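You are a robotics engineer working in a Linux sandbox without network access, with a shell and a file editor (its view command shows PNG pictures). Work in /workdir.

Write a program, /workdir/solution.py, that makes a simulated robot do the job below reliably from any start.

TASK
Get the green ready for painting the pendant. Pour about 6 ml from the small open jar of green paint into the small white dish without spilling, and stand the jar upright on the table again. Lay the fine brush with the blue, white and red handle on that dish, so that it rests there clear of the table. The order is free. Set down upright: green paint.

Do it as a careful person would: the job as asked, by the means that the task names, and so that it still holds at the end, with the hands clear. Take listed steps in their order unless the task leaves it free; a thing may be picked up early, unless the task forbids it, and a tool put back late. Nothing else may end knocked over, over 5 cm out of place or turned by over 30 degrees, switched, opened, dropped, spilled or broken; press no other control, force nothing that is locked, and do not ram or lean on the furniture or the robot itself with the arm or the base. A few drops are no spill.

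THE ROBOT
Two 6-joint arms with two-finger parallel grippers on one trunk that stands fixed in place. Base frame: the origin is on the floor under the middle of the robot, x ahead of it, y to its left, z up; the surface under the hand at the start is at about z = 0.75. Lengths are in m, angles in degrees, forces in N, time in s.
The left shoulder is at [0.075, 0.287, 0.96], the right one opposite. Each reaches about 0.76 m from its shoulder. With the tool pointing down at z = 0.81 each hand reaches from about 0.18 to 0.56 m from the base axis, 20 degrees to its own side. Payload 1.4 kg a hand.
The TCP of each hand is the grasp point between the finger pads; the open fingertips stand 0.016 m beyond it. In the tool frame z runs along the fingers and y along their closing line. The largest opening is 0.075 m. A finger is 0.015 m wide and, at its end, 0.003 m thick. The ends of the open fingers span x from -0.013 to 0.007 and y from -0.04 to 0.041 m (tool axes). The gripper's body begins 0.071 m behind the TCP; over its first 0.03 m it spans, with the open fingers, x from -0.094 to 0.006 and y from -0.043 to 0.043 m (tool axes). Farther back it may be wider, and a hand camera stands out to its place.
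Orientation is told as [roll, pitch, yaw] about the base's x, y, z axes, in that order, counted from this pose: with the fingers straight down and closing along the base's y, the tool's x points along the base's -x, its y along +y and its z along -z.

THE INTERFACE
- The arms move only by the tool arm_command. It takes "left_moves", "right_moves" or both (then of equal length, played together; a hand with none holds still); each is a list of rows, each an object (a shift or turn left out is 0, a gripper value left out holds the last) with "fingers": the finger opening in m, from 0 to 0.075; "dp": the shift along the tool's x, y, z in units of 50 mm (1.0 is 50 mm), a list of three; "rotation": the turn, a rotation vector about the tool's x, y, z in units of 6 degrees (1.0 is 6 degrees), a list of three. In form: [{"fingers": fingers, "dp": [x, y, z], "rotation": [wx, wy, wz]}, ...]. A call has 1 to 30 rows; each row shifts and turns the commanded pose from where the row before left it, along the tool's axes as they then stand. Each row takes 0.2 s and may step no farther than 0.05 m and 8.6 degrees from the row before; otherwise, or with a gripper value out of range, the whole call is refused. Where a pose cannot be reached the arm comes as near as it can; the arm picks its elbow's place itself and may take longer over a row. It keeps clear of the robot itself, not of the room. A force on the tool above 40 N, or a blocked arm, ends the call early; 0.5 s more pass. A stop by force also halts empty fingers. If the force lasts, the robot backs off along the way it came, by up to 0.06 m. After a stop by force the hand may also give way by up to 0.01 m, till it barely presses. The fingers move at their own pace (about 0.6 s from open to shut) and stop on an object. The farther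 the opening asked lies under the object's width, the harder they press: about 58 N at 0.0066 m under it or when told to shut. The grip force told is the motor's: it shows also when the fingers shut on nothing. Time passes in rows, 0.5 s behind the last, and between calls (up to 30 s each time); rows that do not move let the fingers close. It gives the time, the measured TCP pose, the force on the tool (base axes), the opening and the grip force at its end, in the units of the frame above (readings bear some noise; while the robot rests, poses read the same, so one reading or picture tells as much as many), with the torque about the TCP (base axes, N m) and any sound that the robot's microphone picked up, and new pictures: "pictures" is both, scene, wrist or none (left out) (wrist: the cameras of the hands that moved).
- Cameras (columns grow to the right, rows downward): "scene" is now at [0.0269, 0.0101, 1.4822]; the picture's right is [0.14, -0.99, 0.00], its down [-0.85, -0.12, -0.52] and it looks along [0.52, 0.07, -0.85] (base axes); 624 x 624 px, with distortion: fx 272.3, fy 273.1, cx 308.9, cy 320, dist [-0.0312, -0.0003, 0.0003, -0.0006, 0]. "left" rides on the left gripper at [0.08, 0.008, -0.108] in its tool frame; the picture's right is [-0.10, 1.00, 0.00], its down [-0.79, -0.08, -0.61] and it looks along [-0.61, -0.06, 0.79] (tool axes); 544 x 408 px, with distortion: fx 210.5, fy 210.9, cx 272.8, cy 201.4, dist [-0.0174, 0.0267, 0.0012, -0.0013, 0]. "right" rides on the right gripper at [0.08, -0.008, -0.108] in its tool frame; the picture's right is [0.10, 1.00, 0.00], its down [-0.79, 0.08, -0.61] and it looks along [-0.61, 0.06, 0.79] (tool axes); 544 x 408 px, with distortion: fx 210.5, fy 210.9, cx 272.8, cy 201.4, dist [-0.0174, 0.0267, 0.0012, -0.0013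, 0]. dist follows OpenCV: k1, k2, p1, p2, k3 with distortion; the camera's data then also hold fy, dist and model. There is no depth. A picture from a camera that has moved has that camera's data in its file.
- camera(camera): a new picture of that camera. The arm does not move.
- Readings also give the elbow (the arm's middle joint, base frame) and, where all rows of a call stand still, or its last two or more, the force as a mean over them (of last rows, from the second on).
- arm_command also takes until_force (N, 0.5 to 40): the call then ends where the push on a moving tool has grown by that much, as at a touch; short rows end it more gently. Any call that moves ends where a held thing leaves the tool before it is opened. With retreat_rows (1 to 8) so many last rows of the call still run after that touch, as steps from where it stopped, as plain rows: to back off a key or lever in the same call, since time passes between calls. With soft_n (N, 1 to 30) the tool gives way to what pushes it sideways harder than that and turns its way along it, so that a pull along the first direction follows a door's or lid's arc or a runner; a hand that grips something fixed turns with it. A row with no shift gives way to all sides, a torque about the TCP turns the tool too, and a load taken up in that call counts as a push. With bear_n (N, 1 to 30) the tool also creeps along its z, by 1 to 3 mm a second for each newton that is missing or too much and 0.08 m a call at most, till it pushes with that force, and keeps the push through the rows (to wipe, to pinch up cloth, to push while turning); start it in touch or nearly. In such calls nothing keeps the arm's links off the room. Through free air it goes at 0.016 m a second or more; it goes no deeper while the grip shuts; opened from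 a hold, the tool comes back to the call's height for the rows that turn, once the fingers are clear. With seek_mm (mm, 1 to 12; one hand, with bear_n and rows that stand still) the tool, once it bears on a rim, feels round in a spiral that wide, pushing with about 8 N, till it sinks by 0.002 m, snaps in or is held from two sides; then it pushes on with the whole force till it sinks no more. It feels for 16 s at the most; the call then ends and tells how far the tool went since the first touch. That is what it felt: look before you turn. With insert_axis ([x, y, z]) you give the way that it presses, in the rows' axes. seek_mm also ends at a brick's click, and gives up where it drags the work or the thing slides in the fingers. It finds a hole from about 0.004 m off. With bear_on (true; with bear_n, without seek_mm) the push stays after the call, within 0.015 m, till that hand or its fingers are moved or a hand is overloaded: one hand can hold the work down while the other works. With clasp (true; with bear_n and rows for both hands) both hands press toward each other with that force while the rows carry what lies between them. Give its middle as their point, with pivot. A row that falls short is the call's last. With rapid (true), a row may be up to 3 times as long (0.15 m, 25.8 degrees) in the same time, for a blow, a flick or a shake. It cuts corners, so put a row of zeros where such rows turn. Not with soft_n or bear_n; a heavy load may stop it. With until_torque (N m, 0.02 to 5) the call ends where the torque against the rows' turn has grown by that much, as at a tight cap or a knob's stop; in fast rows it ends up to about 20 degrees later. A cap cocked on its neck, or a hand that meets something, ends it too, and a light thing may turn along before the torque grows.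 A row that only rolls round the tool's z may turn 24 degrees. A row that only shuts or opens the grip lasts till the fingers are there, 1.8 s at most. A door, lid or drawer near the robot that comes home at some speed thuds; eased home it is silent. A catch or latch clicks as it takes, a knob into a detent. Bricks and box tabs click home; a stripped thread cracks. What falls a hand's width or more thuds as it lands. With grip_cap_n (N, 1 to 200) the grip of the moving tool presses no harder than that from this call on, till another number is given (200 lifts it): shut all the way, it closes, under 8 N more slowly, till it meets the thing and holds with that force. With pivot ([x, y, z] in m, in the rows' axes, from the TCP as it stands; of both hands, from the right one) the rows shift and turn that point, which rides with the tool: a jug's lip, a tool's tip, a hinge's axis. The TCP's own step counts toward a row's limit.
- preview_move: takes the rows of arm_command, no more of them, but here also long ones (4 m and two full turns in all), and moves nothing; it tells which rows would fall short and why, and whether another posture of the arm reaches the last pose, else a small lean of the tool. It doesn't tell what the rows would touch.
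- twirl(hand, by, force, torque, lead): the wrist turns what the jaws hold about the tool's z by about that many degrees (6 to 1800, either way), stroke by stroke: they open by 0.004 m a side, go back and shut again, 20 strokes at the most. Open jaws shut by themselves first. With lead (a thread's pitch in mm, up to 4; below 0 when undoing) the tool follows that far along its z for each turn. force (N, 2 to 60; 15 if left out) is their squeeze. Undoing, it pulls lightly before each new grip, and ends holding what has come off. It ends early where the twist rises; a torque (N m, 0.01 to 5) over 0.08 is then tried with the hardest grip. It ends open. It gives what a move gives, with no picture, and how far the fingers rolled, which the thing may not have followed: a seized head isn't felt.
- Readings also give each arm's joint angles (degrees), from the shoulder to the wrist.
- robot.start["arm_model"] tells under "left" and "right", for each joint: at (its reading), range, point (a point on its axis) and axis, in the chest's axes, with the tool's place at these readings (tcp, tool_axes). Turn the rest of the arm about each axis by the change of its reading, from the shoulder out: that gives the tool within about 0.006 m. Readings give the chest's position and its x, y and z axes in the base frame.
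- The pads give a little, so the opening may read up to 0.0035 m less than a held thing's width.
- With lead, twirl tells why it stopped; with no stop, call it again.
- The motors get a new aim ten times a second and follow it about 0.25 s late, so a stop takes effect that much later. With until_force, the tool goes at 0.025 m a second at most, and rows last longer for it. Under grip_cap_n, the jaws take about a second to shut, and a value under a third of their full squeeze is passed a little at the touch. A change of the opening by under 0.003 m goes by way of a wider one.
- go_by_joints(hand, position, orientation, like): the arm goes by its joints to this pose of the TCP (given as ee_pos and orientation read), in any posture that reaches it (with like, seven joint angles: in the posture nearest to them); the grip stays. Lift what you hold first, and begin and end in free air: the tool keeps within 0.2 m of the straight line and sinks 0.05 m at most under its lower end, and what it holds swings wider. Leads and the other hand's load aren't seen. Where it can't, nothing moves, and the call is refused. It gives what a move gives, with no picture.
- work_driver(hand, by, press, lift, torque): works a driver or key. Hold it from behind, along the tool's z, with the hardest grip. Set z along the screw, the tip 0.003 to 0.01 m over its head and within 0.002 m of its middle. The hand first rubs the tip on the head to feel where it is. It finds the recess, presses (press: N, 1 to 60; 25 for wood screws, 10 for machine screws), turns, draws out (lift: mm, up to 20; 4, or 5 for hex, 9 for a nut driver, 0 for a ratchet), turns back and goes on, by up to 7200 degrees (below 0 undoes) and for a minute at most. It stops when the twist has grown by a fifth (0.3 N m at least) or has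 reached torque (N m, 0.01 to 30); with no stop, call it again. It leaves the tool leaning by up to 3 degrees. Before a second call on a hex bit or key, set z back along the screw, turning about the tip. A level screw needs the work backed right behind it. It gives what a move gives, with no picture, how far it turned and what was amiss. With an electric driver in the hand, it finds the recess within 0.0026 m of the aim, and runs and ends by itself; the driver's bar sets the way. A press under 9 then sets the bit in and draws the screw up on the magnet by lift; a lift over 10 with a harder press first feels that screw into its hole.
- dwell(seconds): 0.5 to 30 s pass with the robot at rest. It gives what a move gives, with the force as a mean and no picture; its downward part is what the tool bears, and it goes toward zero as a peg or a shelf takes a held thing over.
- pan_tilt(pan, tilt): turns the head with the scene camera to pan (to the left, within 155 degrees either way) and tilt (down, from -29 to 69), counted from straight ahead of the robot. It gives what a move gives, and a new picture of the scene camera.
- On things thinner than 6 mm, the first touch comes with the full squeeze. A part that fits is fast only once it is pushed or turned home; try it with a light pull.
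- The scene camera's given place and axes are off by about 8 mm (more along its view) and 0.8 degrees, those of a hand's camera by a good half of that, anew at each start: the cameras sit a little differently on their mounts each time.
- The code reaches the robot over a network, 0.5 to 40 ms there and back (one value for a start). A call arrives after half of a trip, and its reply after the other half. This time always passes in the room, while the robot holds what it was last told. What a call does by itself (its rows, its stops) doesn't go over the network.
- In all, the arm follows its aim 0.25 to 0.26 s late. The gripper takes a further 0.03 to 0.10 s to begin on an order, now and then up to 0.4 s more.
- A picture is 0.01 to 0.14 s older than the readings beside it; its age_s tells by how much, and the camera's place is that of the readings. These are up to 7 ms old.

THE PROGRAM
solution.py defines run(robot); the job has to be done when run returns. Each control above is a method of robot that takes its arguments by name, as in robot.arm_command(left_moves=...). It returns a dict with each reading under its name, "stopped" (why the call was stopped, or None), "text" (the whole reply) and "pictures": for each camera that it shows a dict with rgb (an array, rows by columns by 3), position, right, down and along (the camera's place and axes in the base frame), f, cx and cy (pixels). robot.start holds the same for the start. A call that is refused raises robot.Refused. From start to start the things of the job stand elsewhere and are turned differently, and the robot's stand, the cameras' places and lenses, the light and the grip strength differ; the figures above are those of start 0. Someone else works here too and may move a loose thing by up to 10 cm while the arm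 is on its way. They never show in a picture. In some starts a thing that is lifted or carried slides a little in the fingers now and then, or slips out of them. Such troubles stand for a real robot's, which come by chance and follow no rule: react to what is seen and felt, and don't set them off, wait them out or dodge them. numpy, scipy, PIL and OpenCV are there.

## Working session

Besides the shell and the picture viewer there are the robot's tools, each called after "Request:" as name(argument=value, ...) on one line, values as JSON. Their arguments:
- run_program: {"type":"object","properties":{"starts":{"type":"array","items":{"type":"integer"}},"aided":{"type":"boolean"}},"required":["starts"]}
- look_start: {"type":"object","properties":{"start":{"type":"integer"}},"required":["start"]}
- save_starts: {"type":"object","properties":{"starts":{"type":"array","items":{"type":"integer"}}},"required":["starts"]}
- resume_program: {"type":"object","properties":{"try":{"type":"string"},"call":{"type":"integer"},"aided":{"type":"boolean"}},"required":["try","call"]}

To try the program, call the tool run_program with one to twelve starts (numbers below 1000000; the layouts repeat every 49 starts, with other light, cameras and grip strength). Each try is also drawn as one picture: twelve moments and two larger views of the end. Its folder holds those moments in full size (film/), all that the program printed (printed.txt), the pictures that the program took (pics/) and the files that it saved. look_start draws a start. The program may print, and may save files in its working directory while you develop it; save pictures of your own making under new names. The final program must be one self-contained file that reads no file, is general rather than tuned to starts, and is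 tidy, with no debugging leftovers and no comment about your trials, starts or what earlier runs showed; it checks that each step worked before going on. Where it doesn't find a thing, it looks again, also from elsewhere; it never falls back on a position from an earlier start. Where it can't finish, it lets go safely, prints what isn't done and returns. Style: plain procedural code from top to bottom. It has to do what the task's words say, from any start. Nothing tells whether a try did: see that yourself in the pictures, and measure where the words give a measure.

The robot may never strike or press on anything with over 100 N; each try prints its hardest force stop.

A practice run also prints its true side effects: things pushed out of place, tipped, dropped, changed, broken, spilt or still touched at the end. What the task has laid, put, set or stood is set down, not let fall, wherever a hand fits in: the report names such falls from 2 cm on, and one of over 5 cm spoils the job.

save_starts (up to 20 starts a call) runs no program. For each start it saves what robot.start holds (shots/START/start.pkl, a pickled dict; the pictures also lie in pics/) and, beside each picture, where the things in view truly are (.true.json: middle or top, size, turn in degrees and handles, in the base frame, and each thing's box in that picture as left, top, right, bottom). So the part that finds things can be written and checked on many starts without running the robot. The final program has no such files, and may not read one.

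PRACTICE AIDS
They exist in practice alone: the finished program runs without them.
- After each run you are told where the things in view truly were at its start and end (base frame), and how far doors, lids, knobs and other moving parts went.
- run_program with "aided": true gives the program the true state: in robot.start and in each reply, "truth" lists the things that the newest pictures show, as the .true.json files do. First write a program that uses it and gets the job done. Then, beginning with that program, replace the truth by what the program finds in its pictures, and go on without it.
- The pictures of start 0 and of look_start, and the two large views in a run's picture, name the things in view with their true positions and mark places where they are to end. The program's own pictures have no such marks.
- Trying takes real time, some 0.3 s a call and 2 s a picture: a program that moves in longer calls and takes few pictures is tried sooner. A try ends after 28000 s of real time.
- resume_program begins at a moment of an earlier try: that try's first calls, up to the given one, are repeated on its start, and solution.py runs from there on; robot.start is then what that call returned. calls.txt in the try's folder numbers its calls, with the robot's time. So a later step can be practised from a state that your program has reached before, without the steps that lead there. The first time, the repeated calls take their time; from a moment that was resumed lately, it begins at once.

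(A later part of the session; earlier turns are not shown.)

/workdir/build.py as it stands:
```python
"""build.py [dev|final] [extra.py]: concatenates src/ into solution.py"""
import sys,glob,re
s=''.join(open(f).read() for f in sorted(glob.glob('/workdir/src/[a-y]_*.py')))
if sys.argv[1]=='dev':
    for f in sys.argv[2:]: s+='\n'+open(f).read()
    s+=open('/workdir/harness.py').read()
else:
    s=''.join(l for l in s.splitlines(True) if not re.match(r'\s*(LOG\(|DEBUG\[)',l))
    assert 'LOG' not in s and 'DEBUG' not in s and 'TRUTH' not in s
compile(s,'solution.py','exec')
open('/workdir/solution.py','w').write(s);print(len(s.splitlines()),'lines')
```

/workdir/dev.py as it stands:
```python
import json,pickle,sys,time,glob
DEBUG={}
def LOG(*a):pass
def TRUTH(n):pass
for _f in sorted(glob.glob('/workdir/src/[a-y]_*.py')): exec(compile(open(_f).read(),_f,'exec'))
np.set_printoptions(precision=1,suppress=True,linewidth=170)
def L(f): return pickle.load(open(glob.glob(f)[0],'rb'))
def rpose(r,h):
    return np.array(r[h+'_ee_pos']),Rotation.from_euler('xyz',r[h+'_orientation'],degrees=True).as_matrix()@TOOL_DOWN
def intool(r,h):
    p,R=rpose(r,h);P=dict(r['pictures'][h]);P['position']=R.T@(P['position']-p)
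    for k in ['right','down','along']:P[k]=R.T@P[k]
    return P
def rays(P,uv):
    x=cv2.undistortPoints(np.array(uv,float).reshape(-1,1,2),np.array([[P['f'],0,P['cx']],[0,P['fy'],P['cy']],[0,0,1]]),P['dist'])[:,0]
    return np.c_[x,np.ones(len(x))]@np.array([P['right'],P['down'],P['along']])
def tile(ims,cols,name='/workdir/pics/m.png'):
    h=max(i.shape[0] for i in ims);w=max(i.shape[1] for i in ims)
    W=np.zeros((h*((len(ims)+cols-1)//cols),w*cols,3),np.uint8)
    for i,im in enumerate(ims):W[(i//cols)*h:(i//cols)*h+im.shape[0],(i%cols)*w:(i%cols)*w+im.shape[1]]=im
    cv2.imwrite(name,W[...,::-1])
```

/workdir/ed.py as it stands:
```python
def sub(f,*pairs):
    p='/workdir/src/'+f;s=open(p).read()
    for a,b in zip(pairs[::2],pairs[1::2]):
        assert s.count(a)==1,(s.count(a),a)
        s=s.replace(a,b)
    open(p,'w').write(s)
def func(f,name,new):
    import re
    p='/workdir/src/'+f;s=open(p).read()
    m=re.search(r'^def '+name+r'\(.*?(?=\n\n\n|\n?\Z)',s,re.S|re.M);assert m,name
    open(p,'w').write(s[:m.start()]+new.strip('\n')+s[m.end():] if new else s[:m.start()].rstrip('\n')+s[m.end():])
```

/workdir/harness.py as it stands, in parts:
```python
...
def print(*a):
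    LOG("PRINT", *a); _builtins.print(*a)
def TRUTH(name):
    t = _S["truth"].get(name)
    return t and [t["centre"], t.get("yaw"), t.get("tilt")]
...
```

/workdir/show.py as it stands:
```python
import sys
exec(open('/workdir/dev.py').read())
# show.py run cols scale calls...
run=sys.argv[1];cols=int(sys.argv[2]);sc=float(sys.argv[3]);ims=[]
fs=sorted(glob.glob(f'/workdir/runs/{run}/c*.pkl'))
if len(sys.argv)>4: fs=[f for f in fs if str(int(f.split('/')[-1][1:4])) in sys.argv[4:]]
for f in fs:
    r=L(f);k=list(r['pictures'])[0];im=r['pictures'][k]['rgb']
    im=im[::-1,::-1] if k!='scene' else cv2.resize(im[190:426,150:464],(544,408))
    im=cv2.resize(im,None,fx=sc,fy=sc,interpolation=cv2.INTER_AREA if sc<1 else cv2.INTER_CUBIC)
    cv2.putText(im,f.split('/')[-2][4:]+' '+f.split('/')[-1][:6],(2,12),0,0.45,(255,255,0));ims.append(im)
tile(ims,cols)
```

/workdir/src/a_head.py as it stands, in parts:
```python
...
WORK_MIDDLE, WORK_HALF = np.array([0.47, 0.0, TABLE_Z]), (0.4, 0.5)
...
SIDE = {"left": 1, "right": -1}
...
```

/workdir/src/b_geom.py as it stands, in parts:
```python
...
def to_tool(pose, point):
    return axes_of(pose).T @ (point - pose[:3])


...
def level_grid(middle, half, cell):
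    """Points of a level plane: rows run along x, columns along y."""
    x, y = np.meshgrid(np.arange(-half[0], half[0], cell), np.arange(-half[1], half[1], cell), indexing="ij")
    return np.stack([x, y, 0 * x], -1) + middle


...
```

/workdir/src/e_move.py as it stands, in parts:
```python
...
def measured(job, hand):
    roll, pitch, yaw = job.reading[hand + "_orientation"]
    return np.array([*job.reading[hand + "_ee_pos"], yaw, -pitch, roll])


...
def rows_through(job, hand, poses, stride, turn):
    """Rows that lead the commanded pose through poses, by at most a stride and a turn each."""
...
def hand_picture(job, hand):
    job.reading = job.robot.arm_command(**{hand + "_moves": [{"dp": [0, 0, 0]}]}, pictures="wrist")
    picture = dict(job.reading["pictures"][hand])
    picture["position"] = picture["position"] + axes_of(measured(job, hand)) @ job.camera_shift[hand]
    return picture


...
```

```bash
cd /workdir; grep -v "^      pv" runs/015_start1/log.txt | grep -n -m1 "left the fingers" ; grep -v "^      pv" runs/015_start1/log.txt | awk '/left the fingers/{exit} {print}' | cut -c1-220 | grep -v " [lr] 1 \[" | tail -48; echo; grep -v "^      pv" runs/015_start2/log.txt | awk '/left the fingers/{exit} {print}' | cut -c1-260 | tail -14
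```

```text
35:PRINT Setback: the jar has left the fingers
   #1 t=2.6 l 9 [0.3404 0.4401 1.021] [-0.4 -49.4 0.7] F [2.5 3.3 2.8] w 0.075 0
   #2 t=3.3 lP 1 [0.3403 0.4406 1.021] [-0.4 -49.5 0.8] F [1.8 2 1.7] w 0.075 0
camera left [-0.002 -0.0042 0.0022] 0.6224
   #3 t=5.5 r 8 [0.3412 -0.4415 1.02] [-0.8 -49.6 0.7] F [3.9 -2.7 3.5] w 0.075 0.1
   #4 t=6.2 rP 1 [0.3412 -0.4414 1.02] [-0.8 -49.6 0.7] F [2.2 -1 1.9] w 0.075 0.1
camera right [0.0079 -0.0039 -0.007] 0.6719
   #5 picture scene
search_dish 0.7977 [0.504 0.162 0.776]
search_jar 1.035 [0.7 -0.083 0.7685]
search_brush 0.4237 [0.3514 -0.0745 0.75] 222
way left [-100 0]
grip right -15 48 0.3167
   #25 t=9.8 r 3 [0.3412 -0.4411 1.02] [-0.6 -49.7 0.6] F [1.8 -1.3 1.5] w 0.0651 0
   #26 t=14.0 r 18 [0.6116 -0.0885 0.8569] [0.3 -48.7 3.6] F [-9.2 -5.6 0.9] w 0.0651 0.1
   #27 t=14.7 rP 1 [0.6115 -0.0879 0.8572] [0.4 -48.7 3.7] F [-5.3 -3.9 1.3] w 0.0651 0.1
fit_jar [0.6917 -0.0792 0.766] 0.708 truth [[0.684 -0.081 0.768] -50 0]
   #28 t=16.8 r 7 [0.656 -0.0803 0.8039] [0.4 -48.8 3.2] F [-8.6 -3.3 1.2] w 0.0651 0
   #29 t=17.5 rP 1 [0.6561 -0.0803 0.8041] [0.4 -48.8 3.2] F [-7.3 -2.3 0.9] w 0.0651 0.1
fit_jar [0.6859 -0.0804 0.7706] 0.7618 truth [[0.684 -0.081 0.768] -50 0]
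   #30 t=18.9 r 4 [0.6807 -0.0793 0.7729] [0.4 -48.8 3.3] F [-11.7 -4.3 2] w 0.0651 0.1
   #31 t=19.6 rP 1 [0.6807 -0.0793 0.7731] [0.4 -48.8 3.3] F [-9.4 -3.5 1.7] w 0.0651 0
fit_jar [0.6882 -0.0795 0.7714] 0.7986 truth [[0.684 -0.081 0.768] -50 0]
miss [0.002 -0.0006 0.0023]
   #33 t=21.1 rP 1 [0.6842 -0.0801 0.7767] [0.4 -48.9 3.3] F [-9.5 -3.4 1.9] w 0.0651 0
fit_jar [0.6883 -0.0794 0.7713] 0.7721 truth [[0.684 -0.081 0.768] -50 0]
miss [-0.0015 0.0004 -0.0014]
   #34 t=23.8 r 3 [0.6845 -0.08 0.7751] [0.3 -48.4 3.6] F [-2.3 -2 0.9] w 0.0278 27.4
   #35 t=25.8 r 7 [0.6685 -0.0829 0.8182] [-0.2 -47.2 4.2] F [2.7 0.5 -1.6] w 0.0278 27.1
   #36 t=26.5 rP 1 [0.6679 -0.0825 0.8178] [-0.3 -47.1 4.3] F [5 1.5 -2.1] w 0.0278 27.3
held jar [-0.0017 0.0026 0.0102] 0.6707 truth [[0.668 -0.086 0.81] -50 2]
stand at [0.544 -0.086 0.7685] 0 0.156 0.05029
   #38 t=29.0 r 8 [0.5365 -0.094 0.8157] [0 -47.5 23.1] F [-3.3 -2.4 0.2] w 0.0003 11 !! stopped in row 8 (right hand): the held thing left the tool; the commanded pose is now the measured one

fit_jar [0.4438 -0.1338 0.7649] 0.8383 truth [[0.434 -0.13 0.768] 75 0]
miss [0.0001 -0.0016 0.0043]
   #23 t=24.9 l 1 [0.4398 -0.1282 0.7656] [-0.3 -42.8 -48.4] F [1.5 -1.7 -2.2] w 0.0648 0.1
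   #24 t=25.6 lP 1 [0.4398 -0.1282 0.7655] [-0.3 -42.8 -48.4] F [1.7 -2 -2.1] w 0.0648 0
fit_jar [0.4433 -0.1339 0.765] 0.8219 truth [[0.434 -0.13 0.768] 75 0]
miss [0.0007 -0.0025 0.0041]
   #25 t=28.0 l 3 [0.4378 -0.1259 0.765] [-0.1 -42.1 -48.5] F [1.1 -1 -0.3] w 0.0297 27.1
   #26 t=29.7 l 6 [0.4285 -0.1138 0.8132] [-0.1 -41.8 -48.5] F [5.4 -6.2 -3.9] w 0.0297 27.2
   #27 t=30.5 lP 1 [0.4278 -0.1143 0.8128] [-0.1 -41.8 -48.6] F [3.8 -3.5 -2.4] w 0.0297 27.7
held jar [-0.0052 -0.0023 0.0061] 0.7731 truth [[0.424 -0.119 0.817] 75 1]
way left [-100 0]
   #29 t=33.4 l 12 [0.4281 0.0755 0.8221] [0 -41.6 -104.1] F [4.5 -1 -1.4] w 0.0003 0.1 !! stopped in row 12 (left hand): the held thing left the tool; the commanded pose is now the measured one
   #30 t=34.4 l 2 [0.4209 0.1057 0.8281] [0.5 -41.9 -114.9] F [-7 -0.2 0.6] w 0.0003 0
   #31 t=36.5 l 8 [0.3971 0.07 0.8561] [-0.1 2.7 -134.5] F [3.3 -2.3 0.2] w 0.0003 0
```

```bash
cd /workdir; python show.py 015_start1 3 0.8 33 36 40; cp pics/m.png pics/a.png; python show.py 015_start2 3 0.8 24 27 32; python - <<'E'
import cv2,numpy as np
cv2.imwrite('/workdir/pics/m.png',np.vstack([cv2.imread('/workdir/pics/a.png'),cv2.imread('/workdir/pics/m.png')]))
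E
grep -A4 "#38 " runs/015_start1/log.txt | cut -c1-250; grep -i -h "sound\|thud\|heard" runs/015_start*/log.txt | head; ls runs/015_start1 | head -30 | tr '\n' ' '; grep "pv" runs/015_start8/log.txt | head -16 | cut -c1-170
```

```text
   #38 t=29.0 r 8 [0.5365 -0.094 0.8157] [0 -47.5 23.1] F [-3.3 -2.4 0.2] w 0.0003 11 !! stopped in row 8 (right hand): the held thing left the tool; the commanded pose is now the measured one
   #39 t=29.8 r 1 [0.5362 -0.0928 0.8172] [0.3 -47.6 23.2] F [5.9 2.4 -1.4] w 0.0003 10.8
PRINT Setback: the jar has left the fingers
   #40 t=30.9 l 3 [0.3399 0.4402 1.02] [-0.5 -49.4 0.9] F [-0.5 0 0.5] w 0.0701 0.2
   #41 t=32.6 r 3 [0.5366 -0.0924 0.8188] [0.3 -47.7 23.2] F [-0.5 -0.4 0.5] w 0.0247 0.1
c002_left.pkl c004_right.pkl c005_scene.pkl c027_right.pkl c029_right.pkl c031_right.pkl c033_right.pkl c036_right.pkl c044_scene.pkl c053_left.pkl c055_left.pkl c057_left.pkl c059_left.pkl c064_scene.pkl c073_left.pkl c075_left.pkl c077_left.pkl c079_left.pkl c081_left.pkl c083_left.pkl c086_left.pkl c090_left.pkl c094_left.pkl c098_left.pkl c102_left.pkl c120_left.pkl c123_scene.pkl c135_left.pkl c138_left.pkl c150_left.pkl       pv l left hand would fall short: row 13, 14 (row 13: the arm would meet the robot's body; short by 0.003 m and 7.0 degrees; no clear posture reaches the la
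      pv l left hand would fall short: row 5 (row 5: the arm would meet the robot's body; short by 0.03 m and 3.0 degrees; another posture of the arm reaches the
      pv l left hand would fall short: row 13, 14 (row 13: the arm would meet the robot's body; short by 0.003 m and 7.0 degrees; no clear posture reaches the la
      pv l left hand would fall short: row 5 (row 5: the arm would meet the robot's body; short by 0.036 m and 4.0 degrees; another posture of the arm reaches th
      pv l left hand would fall short: row 13, 14 (row 13: the arm would meet the robot's body; short by 0.003 m and 7.0 degrees; no clear posture reaches the la
      pv l left hand would fall short: row 5, 6 (row 5: the arm would meet the robot's body; short by 0.044 m and 6.0 degrees; another posture of the arm reaches
      pv l left hand would fall short: row 13, 14 (row 13: the arm would meet the robot's body; short by 0.002 m and 5.0 degrees; no clear posture reaches the la
      pv l left hand would fall short: row 5 (row 5: the arm would meet the robot's body; short by 0.04 m and 3.0 degrees; another posture of the arm reaches the
      pv r right hand would fall short: row 14, 15 (row 14: the arm would meet the robot's body; short by 0.003 m and 9.0 degrees; no clear posture reaches the l
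      pv r right hand would fall short: row 6 (row 6: the arm would meet the robot's body; short by 0.049 m and 1.0 degrees; another posture of the arm reaches t
      pv r right hand would fall short: row 14, 15 (row 14: the arm would meet the robot's body; short by 0.003 m and 9.0 degrees; no clear posture reaches the l
      pv r right hand would fall short: row 6 (row 6: the arm would meet the robot's body; short by 0.054 m and 3.0 degrees; another posture of the arm reaches t
      pv r right hand would fall short: row 14, 15 (row 14: the arm would meet the robot's body; short by 0.003 m and 9.0 degrees; no clear posture reaches the l
      pv r right hand would fall short: row 6 (row 6: the arm would meet the robot's body; short by 0.065 m and 3.0 degrees; another posture of the arm reaches t
      pv r right hand would fall short: row 14, 15 (row 14: the arm would meet the robot's body; short by 0.003 m and 8.0 degrees; no clear posture reaches the l
      pv r right hand would fall short: row 6 (row 6: the arm would meet the robot's body; short by 0.057 m and 1.0 degrees; another posture of the arm reaches t
```

View /workdir/pics/m.png

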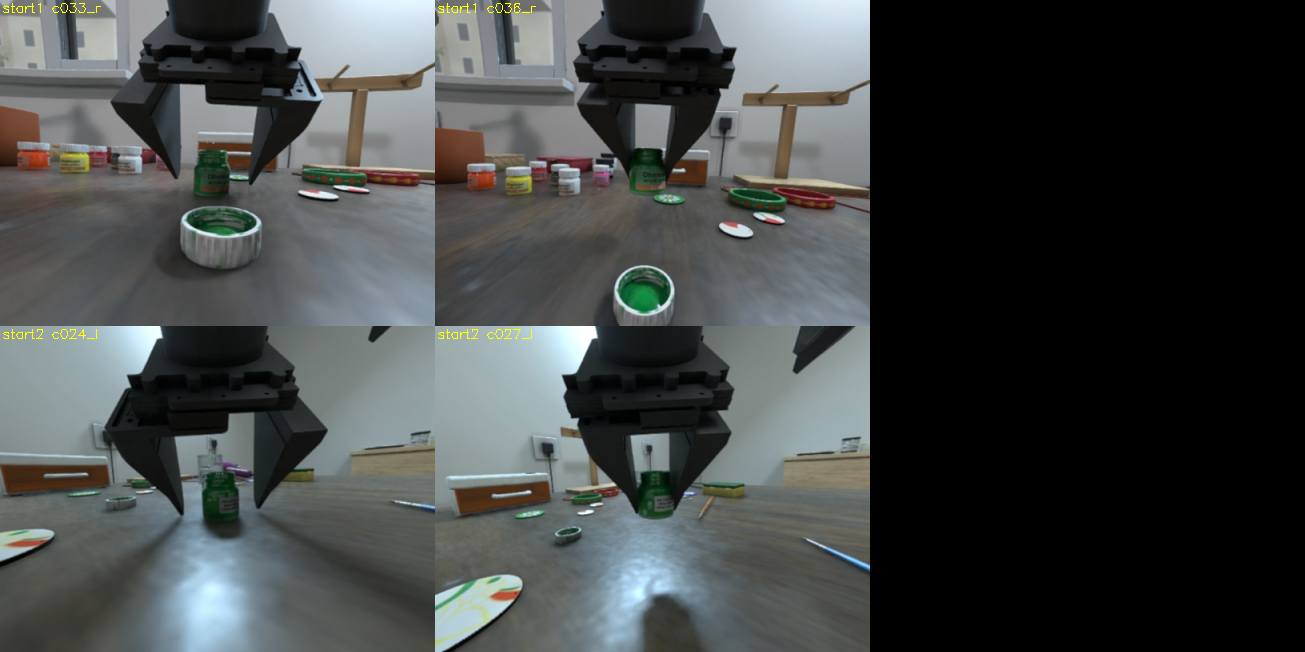

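```bash
cd /workdir; mkdir -p exp; cat > exp/base.py <<'E'
def newjob(robot):
    job = SimpleNamespace(robot=robot, reading=robot.dwell(seconds=0.5), command={}, camera_shift={}, held=None, poured=False,
                          seen={}, grid=level_grid(WORK_MIDDLE, WORK_HALF, 0.003), room=None)
    for hand in SIDE:
        job.command[hand], job.camera_shift[hand] = measured(job, hand), np.zeros(3)
    return job
def shoulder(job, hand):
    return np.array([0.06, 0.3 * SIDE[hand], 0.92])
E
cat > exp/e1.py <<'E'
def run(robot):
    job = newjob(robot); h = "left"
    for i in range(8):
        hand_picture(job, h)
        t = TRUTH("green paint jar")
        print(job.reading["clock"], job.reading[h + "_width"], np.round(to_tool(measured(job, h), np.array(t[0])) * 1000, 1), t)
        if job.reading[h + "_width"] < 0.01: break
E
python build.py dev exp/base.py exp/e1.py
```

```text
934 lines
```

Request:
resume_program(try="015_start2", call=26, aided=true)

```text
start 2: the program ran to its end; ended at 37 s after 9 calls; force stops 0; side effects: jar green is still touched; picture: runs/016_start2/film.png
truly, at the start (base frame, m): green paint jar middle [0.434, -0.13, 0.768], turned 75.0 degrees; mixing dish middle [0.409, 0.089, 0.763], turned -111.0 degrees; work table top [0.715, 0.0, 0.75], turned -90.0 degrees; fine paint brush middle [0.263, -0.183, 0.753], turned -51.0 degrees; half-painted pendant middle [0.5, -0.001, 0.751], turned -90.0 degrees; sponge middle [0.48, -0.5, 0.766]; wooden liner brush middle [0.465, -0.345, 0.753], turned 103.0 degrees; flat paint brush middle [0.455, 0.335, 0.754], turned -98.0 degrees; resin brush middle [0.488, 0.335, 0.753], turned -94.0 degrees; green paint jar lid middle [0.552, -0.097, 0.755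], turned -90.0 degrees; cotton bud middle [0.535, -0.36, 0.752], turned 70.0 degrees; cotton bud middle [0.558, -0.385, 0.752], turned 81.0 degrees; necklace middle [0.572, -0.462, 0.752], turned -90.0 degrees; blue paint jar lid middle [0.575, -0.275, 0.785], turned -80.0 degrees; yellow paint jar lid middle [0.705, 0.128, 0.785], turned -68.0 degrees; blue paint jar middle [0.575, -0.275, 0.768], turned -80.0 degrees
truly, at the end (base frame, m): green paint jar middle [0.424, -0.119, 0.817], turned 75.0 degrees; mixing dish middle [0.409, 0.089, 0.763], turned -111.0 degrees; work table top [0.715, 0.0, 0.75], turned -90.0 degrees; fine paint brush middle [0.263, -0.183, 0.753], turned -51.0 degrees; green paint jar lid middle [0.552, -0.097, 0.755], turned -90.0 degrees; half-painted pendant middle [0.5, -0.001, 0.751], turned -90.0 degrees; blue paint jar lid middle [0.575, -0.275, 0.785], turned -80.0 degrees; blue paint jar middle [0.575, -0.275, 0.768], turned -80.0 degrees; red and white earring middle [0.647, -0.174, 0.751], turned 122.0 degrees; wooden liner brush middle [0.465, -0.345, 0.753], turned 103.0 degrees; cotton bud middle [0.535, -0.36, 0.752], turned 70.0 degrees; red and green earring middle [0.688, -0.226, 0.751], turned -70.0 degrees; sponge middle [0.48, -0.5, 0.766]; cotton bud middle [0.558, -0.385, 0.752], turned 81.0 degrees; daisy pendant middle [0.735, -0.105, 0.751], turned -115.0 degrees; water glass middle [0.65, -0.365, 0.787], turned -90.0 degrees
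truly, parts that move: banding wheel turns from 0 (shut) to 360 (open) degrees: -0 at the start, -0 to -0 on the way, -0 at the end
31.5 0.0297 [-3.2 -6.  -2.3] [[0.424, -0.119, 0.817], 75.0, 1]
32.3 0.0297 [-3.2 -6.  -2.3] [[0.424, -0.119, 0.817], 75.0, 1]
33.0 0.0297 [-3.3 -6.  -2.3] [[0.424, -0.119, 0.817], 75.0, 1]
33.8 0.0297 [-3.3 -6.  -2.3] [[0.424, -0.119, 0.817], 75.0, 1]
34.5 0.0297 [-3.3 -6.  -2.3] [[0.424, -0.119, 0.817], 75.0, 1]
35.2 0.0297 [-3.4 -6.  -2.2] [[0.424, -0.119, 0.817], 75.0, 1]
36.0 0.0297 [-3.4 -6.  -2.2] [[0.424, -0.119, 0.817], 75.0, 1]
36.8 0.0297 [-3.3 -6.  -2.1] [[0.424, -0.119, 0.817], 75.0, 1]
```

```bash
cd /workdir; cat > exp/e1.py <<'E'
def run(robot):
    job = newjob(robot); h = "left"
    a = job.command[h]; b = np.array([0.4209, 0.1057, 0.8281, -114.9, 41.9, 0])
    for p in np.linspace(a, b, 13)[1:]:
        rows = rows_through(job, h, [p], 0.03, 7)
        job.reading = robot.arm_command(left_moves=rows, pictures="wrist"); job.command[h] = p
        t = TRUTH("green paint jar")
        print(job.reading["clock"], job.reading[h + "_width"], job.reading[h + "_grasp_force"], np.round(to_tool(measured(job, h), np.array(t[0])) * 1000, 1), t)
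        if job.reading[h + "_width"] < 0.01: break
E
python build.py dev exp/base.py exp/e1.py
```

```text
936 lines
```

Request:
resume_program(try="015_start2", call=26, aided=true)

```text
start 2: the program ran to its end; ended at 37 s after 8 calls; force stops 0; side effects: jar green tipped; spilled 3 ml or g; something was spilt; picture: runs/017_start2/film.png
truly, at the start (base frame, m): green paint jar middle [0.434, -0.13, 0.768], turned 75.0 degrees; mixing dish middle [0.409, 0.089, 0.763], turned -111.0 degrees; work table top [0.715, 0.0, 0.75], turned -90.0 degrees; fine paint brush middle [0.263, -0.183, 0.753], turned -51.0 degrees; half-painted pendant middle [0.5, -0.001, 0.751], turned -90.0 degrees; sponge middle [0.48, -0.5, 0.766]; wooden liner brush middle [0.465, -0.345, 0.753], turned 103.0 degrees; flat paint brush middle [0.455, 0.335, 0.754], turned -98.0 degrees; resin brush middle [0.488, 0.335, 0.753], turned -94.0 degrees; green paint jar lid middle [0.552, -0.097, 0.755], turned -90.0 degrees; cotton bud middle [0.535, -0.36, 0.752], turned 70.0 degrees; cotton bud middle [0.558, -0.385, 0.752], turned 81.0 degrees; necklace middle [0.572, -0.462, 0.752], turned -90.0 degrees; blue paint jar lid middle [0.575, -0.275, 0.785], turned -80.0 degrees; yellow paint jar lid middle [0.705, 0.128, 0.785], turned -68.0 degrees; blue paint jar middle [0.575, -0.275, 0.768], turned -80.0 degrees
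truly, at the end (base frame, m): green paint jar middle [0.427, -0.044, 0.764], turned 9.0 degrees; mixing dish middle [0.409, 0.089, 0.763], turned -111.0 degrees; work table top [0.715, 0.0, 0.75], turned -90.0 degrees; fine paint brush middle [0.263, -0.183, 0.753], turned -51.0 degrees; half-painted pendant middle [0.5, -0.001, 0.751], turned -90.0 degrees; green paint jar lid middle [0.552, -0.097, 0.755], turned -90.0 degrees; red and white earring middle [0.647, -0.174, 0.751], turned 122.0 degrees; sponge middle [0.48, -0.5, 0.766]; white paint jar lid middle [0.722, 0.055, 0.785], turned -98.0 degrees; wooden liner brush middle [0.465, -0.345, 0.753], turned 103.0 degrees; blue paint jar lid middle [0.575, -0.275, 0.785], turned -80.0 degrees; white paint jar middle [0.722, 0.055, 0.768], turned -98.0 degrees; yellow paint jar lid middle [0.705, 0.128, 0.785], turned -68.0 degrees; blue paint jar middle [0.575, -0.275, 0.768], turned -80.0 degrees; yellow paint jar middle [0.705, 0.128, 0.768], turned -68.0 degrees; daisy pendant middle [0.735, -0.105, 0.751], turned -115.0 degrees
31.5 0.0297 27.4 [-3.6 -6.6 -1.6] [[0.42, -0.1, 0.816], 70.0, 2]
32.2 0.0297 27.0 [-4.2 -6.4 -1.9] [[0.42, -0.081, 0.819], 64.0, 2]
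33.1 0.0297 26.6 [-4.6 -5.8 -2.3] [[0.419, -0.063, 0.821], 59.0, 2]
33.9 0.0297 27.5 [-5.  -7.1 -1.7] [[0.418, -0.046, 0.823], 54.0, 2]
34.6 0.0297 26.8 [-5.4 -6.2 -1.5] [[0.419, -0.028, 0.824], 48.0, 2]
35.8 0.0127 0.0 [ 9.  -2.1 69.8] [[0.427, -0.044, 0.764], 9.0, 96]
36.5 0.0001 0.1 [10.1 -2.5 70. ] [[0.427, -0.044, 0.764], 9.0, 96]
```

```bash
cd /workdir; sed -i 's/    a = job.command\[h\]; b/    set_fingers(job, h, 0.0, grip_cap_n=200); a = job.command[h]; b/' exp/e1.py; python build.py dev exp/base.py exp/e1.py;  python show.py 017_start2 3 0.8 6 7 8
```

```text
936 lines
```

Request:
resume_program(try="015_start2", call=26, aided=true)

```text
start 2: the program ran to its end; ended at 41 s after 14 calls; force stops 0; side effects: jar green is still touched; picture: runs/018_start2/film.png
truly, at the start (base frame, m): green paint jar middle [0.434, -0.13, 0.768], turned 75.0 degrees; mixing dish middle [0.409, 0.089, 0.763], turned -111.0 degrees; work table top [0.715, 0.0, 0.75], turned -90.0 degrees; fine paint brush middle [0.263, -0.183, 0.753], turned -51.0 degrees; half-painted pendant middle [0.5, -0.001, 0.751], turned -90.0 degrees; sponge middle [0.48, -0.5, 0.766]; wooden liner brush middle [0.465, -0.345, 0.753], turned 103.0 degrees; flat paint brush middle [0.455, 0.335, 0.754], turned -98.0 degrees; resin brush middle [0.488, 0.335, 0.753], turned -94.0 degrees; green paint jar lid middle [0.552, -0.097, 0.755], turned -90.0 degrees; cotton bud middle [0.535, -0.36, 0.752], turned 70.0 degrees; cotton bud middle [0.558, -0.385, 0.752], turned 81.0 degrees; necklace middle [0.572, -0.462, 0.752], turned -90.0 degrees; blue paint jar lid middle [0.575, -0.275, 0.785], turned -80.0 degrees; yellow paint jar lid middle [0.705, 0.128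, 0.785], turned -68.0 degrees; blue paint jar middle [0.575, -0.275, 0.768], turned -80.0 degrees
truly, at the end (base frame, m): green paint jar middle [0.416, 0.104, 0.827], turned 13.0 degrees; mixing dish middle [0.409, 0.089, 0.763], turned -111.0 degrees; work table top [0.715, 0.0, 0.75], turned -90.0 degrees; fine paint brush middle [0.263, -0.183, 0.753], turned -51.0 degrees; half-painted pendant middle [0.5, -0.001, 0.751], turned -90.0 degrees; flat paint brush middle [0.455, 0.335, 0.754], turned -98.0 degrees; resin brush middle [0.488, 0.335, 0.753], turned -94.0 degrees; green paint jar lid middle [0.552, -0.097, 0.755], turned -90.0 degrees; yellow paint jar lid middle [0.705, 0.128, 0.785], turned -68.0 degrees; yellow paint jar middle [0.705, 0.128, 0.768], turned -68.0 degrees; sponge middle [0.48, -0.5, 0.766]; wooden liner brush middle [0.465, -0.345, 0.753], turned 103.0 degrees; white paint jar lid middle [0.722, 0.055, 0.785], turned -98.0 degrees; orange paint jar lid middle [0.714, 0.203, 0.785], turned -124.0 degrees; white paint jar middle [0.722, 0.055, 0.768], turned -98.0 degrees; orange paint jar middle [0.714, 0.203, 0.768], turned -124.0 degrees
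32.6 0.0292 49.0 [-3.1 -6.7 -1.5] [[0.42, -0.1, 0.816], 70.0, 2]
33.4 0.0292 48.7 [-3.8 -7.2 -1.5] [[0.419, -0.082, 0.818], 65.0, 2]
34.1 0.0292 48.8 [-4.  -6.5 -2. ] [[0.419, -0.064, 0.821], 59.0, 2]
34.9 0.0292 49.1 [-4.9 -5.8 -2.2] [[0.42, -0.046, 0.823], 54.0, 2]
35.6 0.0292 48.8 [-5.  -6.2 -2.1] [[0.419, -0.027, 0.825], 48.0, 2]
36.4 0.0275 38.7 [ 2.6 -6.2  5.8] [[0.418, -0.007, 0.815], 46.0, 3]
37.1 0.0271 49.6 [ 2.4 -5.4  6.3] [[0.414, 0.014, 0.813], 41.0, 3]
37.9 0.0271 50.3 [ 2.2 -5.   6.1] [[0.414, 0.032, 0.816], 35.0, 3]
38.6 0.0271 49.7 [ 2.1 -3.9  6.3] [[0.417, 0.049, 0.823], 30.0, 4]
39.4 0.0271 49.4 [ 2.5 -4.1  7. ] [[0.417, 0.068, 0.827], 24.0, 4]
40.1 0.0271 50.2 [ 2.9 -3.8  7.3] [[0.416, 0.087, 0.827], 18.0, 4]
40.9 0.027 49.3 [ 3.9 -2.1  7.8] [[0.416, 0.104, 0.827], 13.0, 3]
```

```bash
cd /workdir
python - <<'E'
exec(open('dev.py').read())
ims=[]
for f in ['015_start2/c024*','018_start2/c007*','018_start2/c009*','015_start1/c036*']:
    r=L('runs/'+f);k=list(r['pictures'])[0];im=r['pictures'][k]['rgb'][::-1,::-1]
    ims.append(cv2.resize(im[150:270,210:340],None,fx=3,fy=3,interpolation=cv2.INTER_CUBIC))
tile(ims,4)
E
grep "^camera" runs/015_start2/log.txt;  awk '/POUR/{p=1} p' runs/015_start0/log.txt | grep -v "^      pv" | cut -c1-150 | awk '/search_brush/{q=1} q||!/^   #/'
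```

```text
camera left [0.0027 0.0033 -0.0056] 0.5896
camera right [-0.0034 -0.0054 0.0014] 0.7054
POUR 42.2 106.7 [[0.487 0.077 0.831] -126 105] [[0.468 0.062 0.763] -158 0]
held jar [-0.0059 -0.0013 0.0068] 0.771 truth [[0.451 0.048 0.843] 39 43]
search_dish 0.601 [0.4751 0.056 0.776]
fit_dish [0.4735 0.0569 0.7812] 0.7298 [0.5935 0.5803] truth [[0.468 0.062 0.763] -158 0]
AREA 1224
stand at [0.472 -0.191 0.7685] 0 0.1462 0.04966
held jar [-0.0035 -0.0016 0.0052] 0.7843 truth [[0.468 -0.179 0.817] 123 1]
fit_jar [0.476 -0.1927 0.7726] 0.8312 truth [[0.47 -0.183 0.768] 124 0]
search_dish 0.7704 [0.476 0.078 0.776]
search_jar 0.9695 [0.478 -0.164 0.7685]
search_brush 0.1607 [0.498 -0.098 0.75] 180
lay right 80 20
   #67 t=86.9 r 3 [0.3395 -0.4407 1.02] [-0.2 -49.8 0.3] F [1.5 -1 0.7] w 0.0599 0.2
   #68 t=90.7 r 16 [0.4938 -0.0976 0.8393] [0.3 -12.6 -0.1] F [-11.3 -5.5 0.4] w 0.0599 0.1
   #69 t=91.4 rP 1 [0.494 -0.0973 0.8396] [0.3 -12.7 0] F [-5.4 -3.1 0.1] w 0.0599 0.1
search_brush 0.8372 [0.493 -0.1052 0.75] 176
truth [[0.482 -0.114 0.753] 180 0]
   #70 t=92.8 r 3 [0.4936 -0.0972 0.8396] [0.3 -12.6 0] F [-5.7 -3.3 0.7] w 0.03 0
   #71 t=94.3 r 5 [0.49 -0.1016 0.7982] [0.3 -12.6 -3.2] F [-3.2 -1.2 1.3] w 0.03 0
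   #72 t=95.0 rP 1 [0.4899 -0.1016 0.7983] [0.3 -12.6 -3.2] F [-1.8 0.1 2.3] w 0.03 0
search_brush 0.7953 [0.4932 -0.1087 0.75] 176
truth [[0.482 -0.114 0.753] 180 0]
   #73 t=96.2 r 3 [0.4918 -0.1083 0.7772] [0.4 -12.7 -3.8] F [-5.3 -1.4 2.3] w 0.03 0.1
   #74 t=97.0 r 1 [0.4914 -0.1085 0.7739] [0.4 -12.7 -3.8] F [-1.3 0.5 2.1] w 0.03 0.1
   #75 t=97.7 r 1 [0.4917 -0.1085 0.7712] [0.3 -12.7 -3.8] F [0.3 0.7 0.9] w 0.03 0.1
   #76 t=98.3 r 1 [0.4909 -0.1087 0.7689] [0.2 -12.5 -3.8] F [-4 -1.3 2.5] w 0.03 0.1
   #77 t=99.1 r 1 [0.4909 -0.1087 0.7688] [0.3 -12.5 -3.8] F [0.7 0.9 3.7] w 0.03 0.1
   #78 t=99.8 r 1 [0.4909 -0.1086 0.7686] [0.3 -12.5 -3.8] F [0.1 0.8 6] w 0.03 0.1
   #79 t=100.5 r 1 [0.4909 -0.1086 0.7689] [0.3 -12.5 -3.8] F [1.1 1 3.3] w 0.03 0
   #80 t=101.2 rP 1 [0.4909 -0.1086 0.7688] [0.3 -12.5 -3.8] F [0.1 0.5 4.7] w 0.03 0
search_brush 0.8323 [0.4884 -0.1099 0.7544] 176
truth [[0.482 -0.114 0.753] 180 0]
brush in tool [0.0055 -0.0015 0.0137] -0.2
   #81 t=103.9 r 3 [0.4926 -0.1061 0.7684] [1.2 -12.8 -4] F [-3.3 -1.2 3.6] w 0.004 29.7
   #82 t=106.0 r 8 [0.4864 -0.109 0.8185] [-0.2 -11.2 -3.6] F [0.8 0.6 -3.1] w 0.004 29.4
lay right 80 20
   #87 t=108.5 r 10 [0.4699 0.0744 0.8383] [20.5 -11.4 -41.9] F [1 0.6 0.2] w 0.004 29.2
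   #88 t=109.2 rP 1 [0.4699 0.0744 0.8382] [20.5 -11.4 -41.9] F [0.6 -0.3 1.2] w 0.004 29.7
search_dish 0.4674 [0.474 0.076 0.776]
fit_dish [0.4675 0.0754 0.7831] 0.6846 [1.556 3.679] truth [[0.468 0.062 0.763] -158 0]
   #89 t=110.4 r 3 [0.4659 0.0705 0.8178] [20.4 -11.4 -41.9] F [4.2 2.2 0.9] w 0.004 30.1
   #90 t=111.1 rP 1 [0.4658 0.0705 0.8176] [20.4 -11.4 -41.9] F [2 0.7 0.7] w 0.004 29.7
search_dish 0.3696 [0.4755 0.0734 0.776]
fit_dish [0.4677 0.0739 0.7828] 0.6315 [1.478 3.239] truth [[0.468 0.062 0.763] -158 0]
truth [[0.46 0.07 0.796] 145 17]
   #91 t=112.1 r 2 [0.4679 0.0703 0.8125] [21.2 -11.6 -42.2] F [0.1 1.4 1.7] w 0.004 29.2
   #92 t=112.8 r 1 [0.4675 0.0713 0.8112] [21.3 -11.6 -42.1] F [-2.2 -2.2 2.1] w 0.004 30.2
   #93 t=113.5 r 1 [0.4681 0.0709 0.8079] [21.2 -11.6 -42.2] F [-0.5 0 1.6] w 0.004 29.5
   #94 t=114.2 r 1 [0.4686 0.0709 0.8047] [21.2 -11.6 -42.2] F [1 0.5 0.7] w 0.004 29.4
   #95 t=114.9 r 1 [0.4679 0.0707 0.8011] [21.2 -11.6 -42.2] F [1.4 0.6 1.3] w 0.004 29.1
   #96 t=115.6 r 1 [0.4685 0.0707 0.8006] [21.3 -11.6 -42.2] F [-1.4 -0.1 2.1] w 0.004 30.1
   #97 t=116.3 r 1 [0.4686 0.0714 0.8] [21.5 -11.5 -42.2] F [-4.8 -3.1 3.8] w 0.004 29.9
   #98 t=117.0 r 1 [0.4684 0.0724 0.7994] [21.6 -11.3 -42.1] F [-2.5 -1.4 3.9] w 0.004 29.5
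   #99 t=117.7 r 1 [0.4683 0.0726 0.7995] [21.6 -11.3 -42.1] F [-3.3 -3.7 3.2] w 0.004 29.6
brush over rim [0.0018 0.0044 0.0031]
   #100 t=119.0 r 3 [0.4689 0.0725 0.7993] [21.8 -11.4 -42.1] F [-2 -0.7 2.2] w 0.0122 0.1
   #101 t=120.3 r 3 [0.4692 0.0713 0.7968] [21.4 -11.9 -42.2] F [-1.5 -1.8 1.2] w 0.0251 0.1
   #102 t=123.0 r 11 [0.4465 0.06 0.8365] [20 -11.6 -41.7] F [5.3 5.8 -1.1] w 0.0251 0
   #103 t=124.3 r 3 [0.445 0.0588 0.8353] [19.8 -11.7 -42] F [4.3 3.6 -1.3] w 0.07 0.1
   #104 t=125.0 rP 1 [0.4449 0.0588 0.8353] [19.8 -11.7 -42] F [4.5 3.1 -0.5] w 0.07 0
search_dish 0.5236 [0.4777 0.0739 0.776]
fit_dish [0.467 0.0739 0.7848] 0.796 [1.421 3.337] truth [[0.468 0.062 0.763] -160 0]
search_brush 0.8173 [0.464 0.0807 0.7873] 142.3
truth [[0.461 0.07 0.778] 146 45]
LAID [-0.003 0.0067 0.0025]
   #105 t=126.5 l 3 [0.3408 0.4396 1.018] [-0.5 -49.8 0.5] F [1.1 -0.3 0.7] w 0.0697 0
   #106 t=127.7 r 3 [0.4448 0.0588 0.8354] [19.8 -11.7 -42] F [4 2.2 -0.6] w 0.07 0.2
   #107 t=128.6 r 2 [0.4311 0.0556 0.8547] [20.4 -11.5 -42] F [7.6 6.1 -0.7] w 0.07 0
   #108 t=132.6 r 17 [0.3417 -0.4424 1.02] [-0.6 -50.3 0.3] F [4.9 -2.2 2.5] w 0.07 0
END calls 108 clock 132.6 real 186
```

View /workdir/pics/m.png

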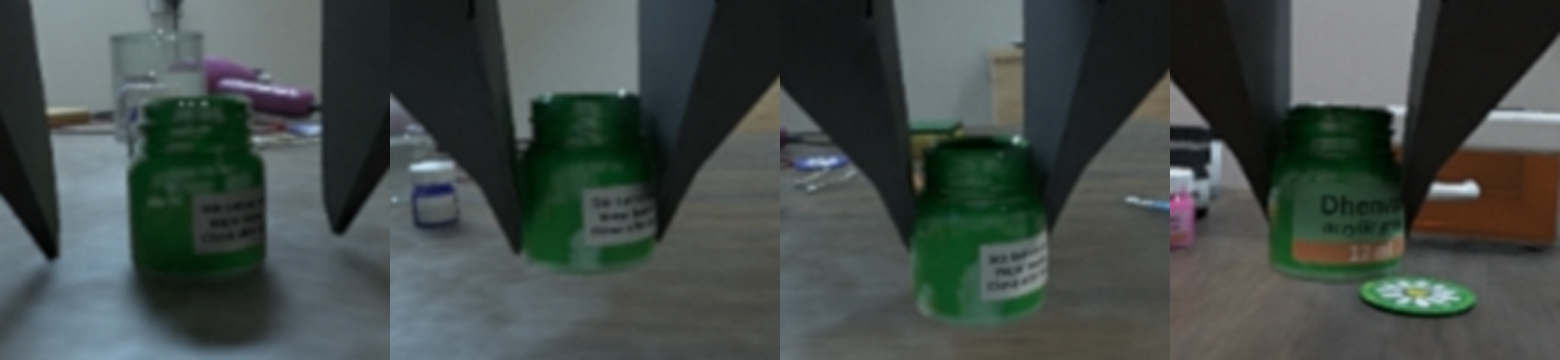

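```bash
cd /workdir; grep -v "^      pv" runs/015_start1/log.txt | awk '/brush in tool/{p=1} p{print} /did not meet the rim/{exit}' | cut -c1-150; grep -A3 "brush in tool\|fit_dish\|LAID" runs/015_start8/log.txt | grep -v "^   " | head -8 | cut -c1-150;  grep -h "LAID\|over rim\|POUR\|AREA" runs/015_start[12]/log.txt
```

```text
brush in tool [0.004 -0.0035 0.0135] -0.9
   #151 t=170.4 l 3 [0.3693 -0.111 0.7672] [-0.4 -1 -139.3] F [1.9 -3.5 4] w 0.0043 29.4
   #152 t=172.5 l 8 [0.3745 -0.1184 0.8369] [1.2 -1.7 -139.1] F [-3 3.7 0.2] w 0.0043 29.6
lay left 86.05 0
   #154 t=176.7 l 18 [0.5023 0.1597 0.8308] [-1.5 -1.2 -102.9] F [8.8 -3.8 -0.9] w 0.0043 29.8
   #155 t=177.4 lP 1 [0.5023 0.1598 0.831] [-1.5 -1.2 -102.9] F [5.9 -2.4 0.1] w 0.0043 30.3
search_dish 0.6261 [0.494 0.168 0.776]
fit_dish [0.4932 0.1689 0.7758] 0.7459 [-1.158 -1.35] truth [[0.493 0.167 0.763] -3 0]
   #156 t=178.8 l 4 [0.4906 0.1639 0.8031] [-1.7 -1.2 -102.9] F [6.3 -2.7 -1.6] w 0.0043 29.6
   #157 t=179.5 lP 1 [0.4905 0.164 0.803] [-1.8 -1.2 -102.9] F [5 -2.3 -0.6] w 0.0043 29.8
search_dish 0.4655 [0.4932 0.1709 0.776]
fit_dish [0.4937 0.1686 0.7744] 0.627 [-1.228 -1.977] truth [[0.493 0.167 0.763] -3 0]
truth [[0.489 0.161 0.791] -102 90]
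   #158 t=180.3 l 1 [0.4923 0.1643 0.8025] [-1.4 -1.2 -102.8] F [-5.3 2.1 -0.2] w 0.0043 29.5
   #159 t=181.0 l 1 [0.4945 0.1632 0.8026] [-0.9 -1.3 -102.8] F [1.6 -1.3 0.6] w 0.0043 29.3
   #160 t=181.7 l 1 [0.4941 0.1636 0.8002] [-0.8 -1.3 -102.8] F [3.4 -0.8 0.7] w 0.0043 29.8
   #161 t=182.4 l 1 [0.4934 0.1648 0.798] [-0.8 -1.3 -102.7] F [2.2 -1.8 1.2] w 0.0043 30
   #162 t=183.2 l 1 [0.4946 0.1641 0.7975] [-0.5 -1.4 -102.7] F [0.8 0 1.1] w 0.0043 29.7
   #163 t=183.9 l 1 [0.4947 0.1639 0.7958] [-0.3 -1.4 -102.7] F [0 -1.4 2.4] w 0.0043 29.7
   #164 t=184.6 l 1 [0.4949 0.1632 0.7945] [-0.2 -1.5 -102.8] F [4.4 -1.6 1.2] w 0.0043 29.6
   #165 t=185.3 l 1 [0.4949 0.1639 0.7912] [-0.3 -1.4 -102.7] F [-0.4 0.6 1.8] w 0.0043 29.2
   #166 t=186.0 l 1 [0.4958 0.1639 0.7895] [-0.2 -1.4 -102.7] F [4.7 -1.6 2.1] w 0.0043 30
   #167 t=186.8 l 1 [0.4957 0.1639 0.7891] [-0.2 -1.4 -102.7] F [-2.3 0 3.2] w 0.0043 29.8
   #168 t=187.5 l 1 [0.4958 0.1638 0.789] [-0.1 -1.4 -102.7] F [1.7 -0.3 4.9] w 0.0043 29.8
PRINT Setback: the brush did not meet the rim
brush in tool [0.003 0.0025 0.0135] -0.1
--
fit_dish [0.2937 0.1294 0.7849] 0.1125 [0.7512 0.229] truth [[0.294 0.132 0.763] -111 0]
PRINT Setback: the dish is not where it was expected
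--
brush in tool [0.0071 0.0035 0.0135] 1.2
--
fit_dish [0.2981 0.1244 0.7895] 0.1257 [0.095 2.514] truth [[0.294 0.132 0.763] -111 0]
POUR 45.5 106.2 [[0.49 0.16 0.86] 129 21] [[0.493 0.167 0.763] -3 0]
AREA 0
brush over rim [0.0054 0.006 0.0022]
LAID [-0.002 -0.0029 0.0025]
brush over rim [-0.0001 0.0004 0.0008]
LAID [0.0023 -0.0011 0.0025]
```

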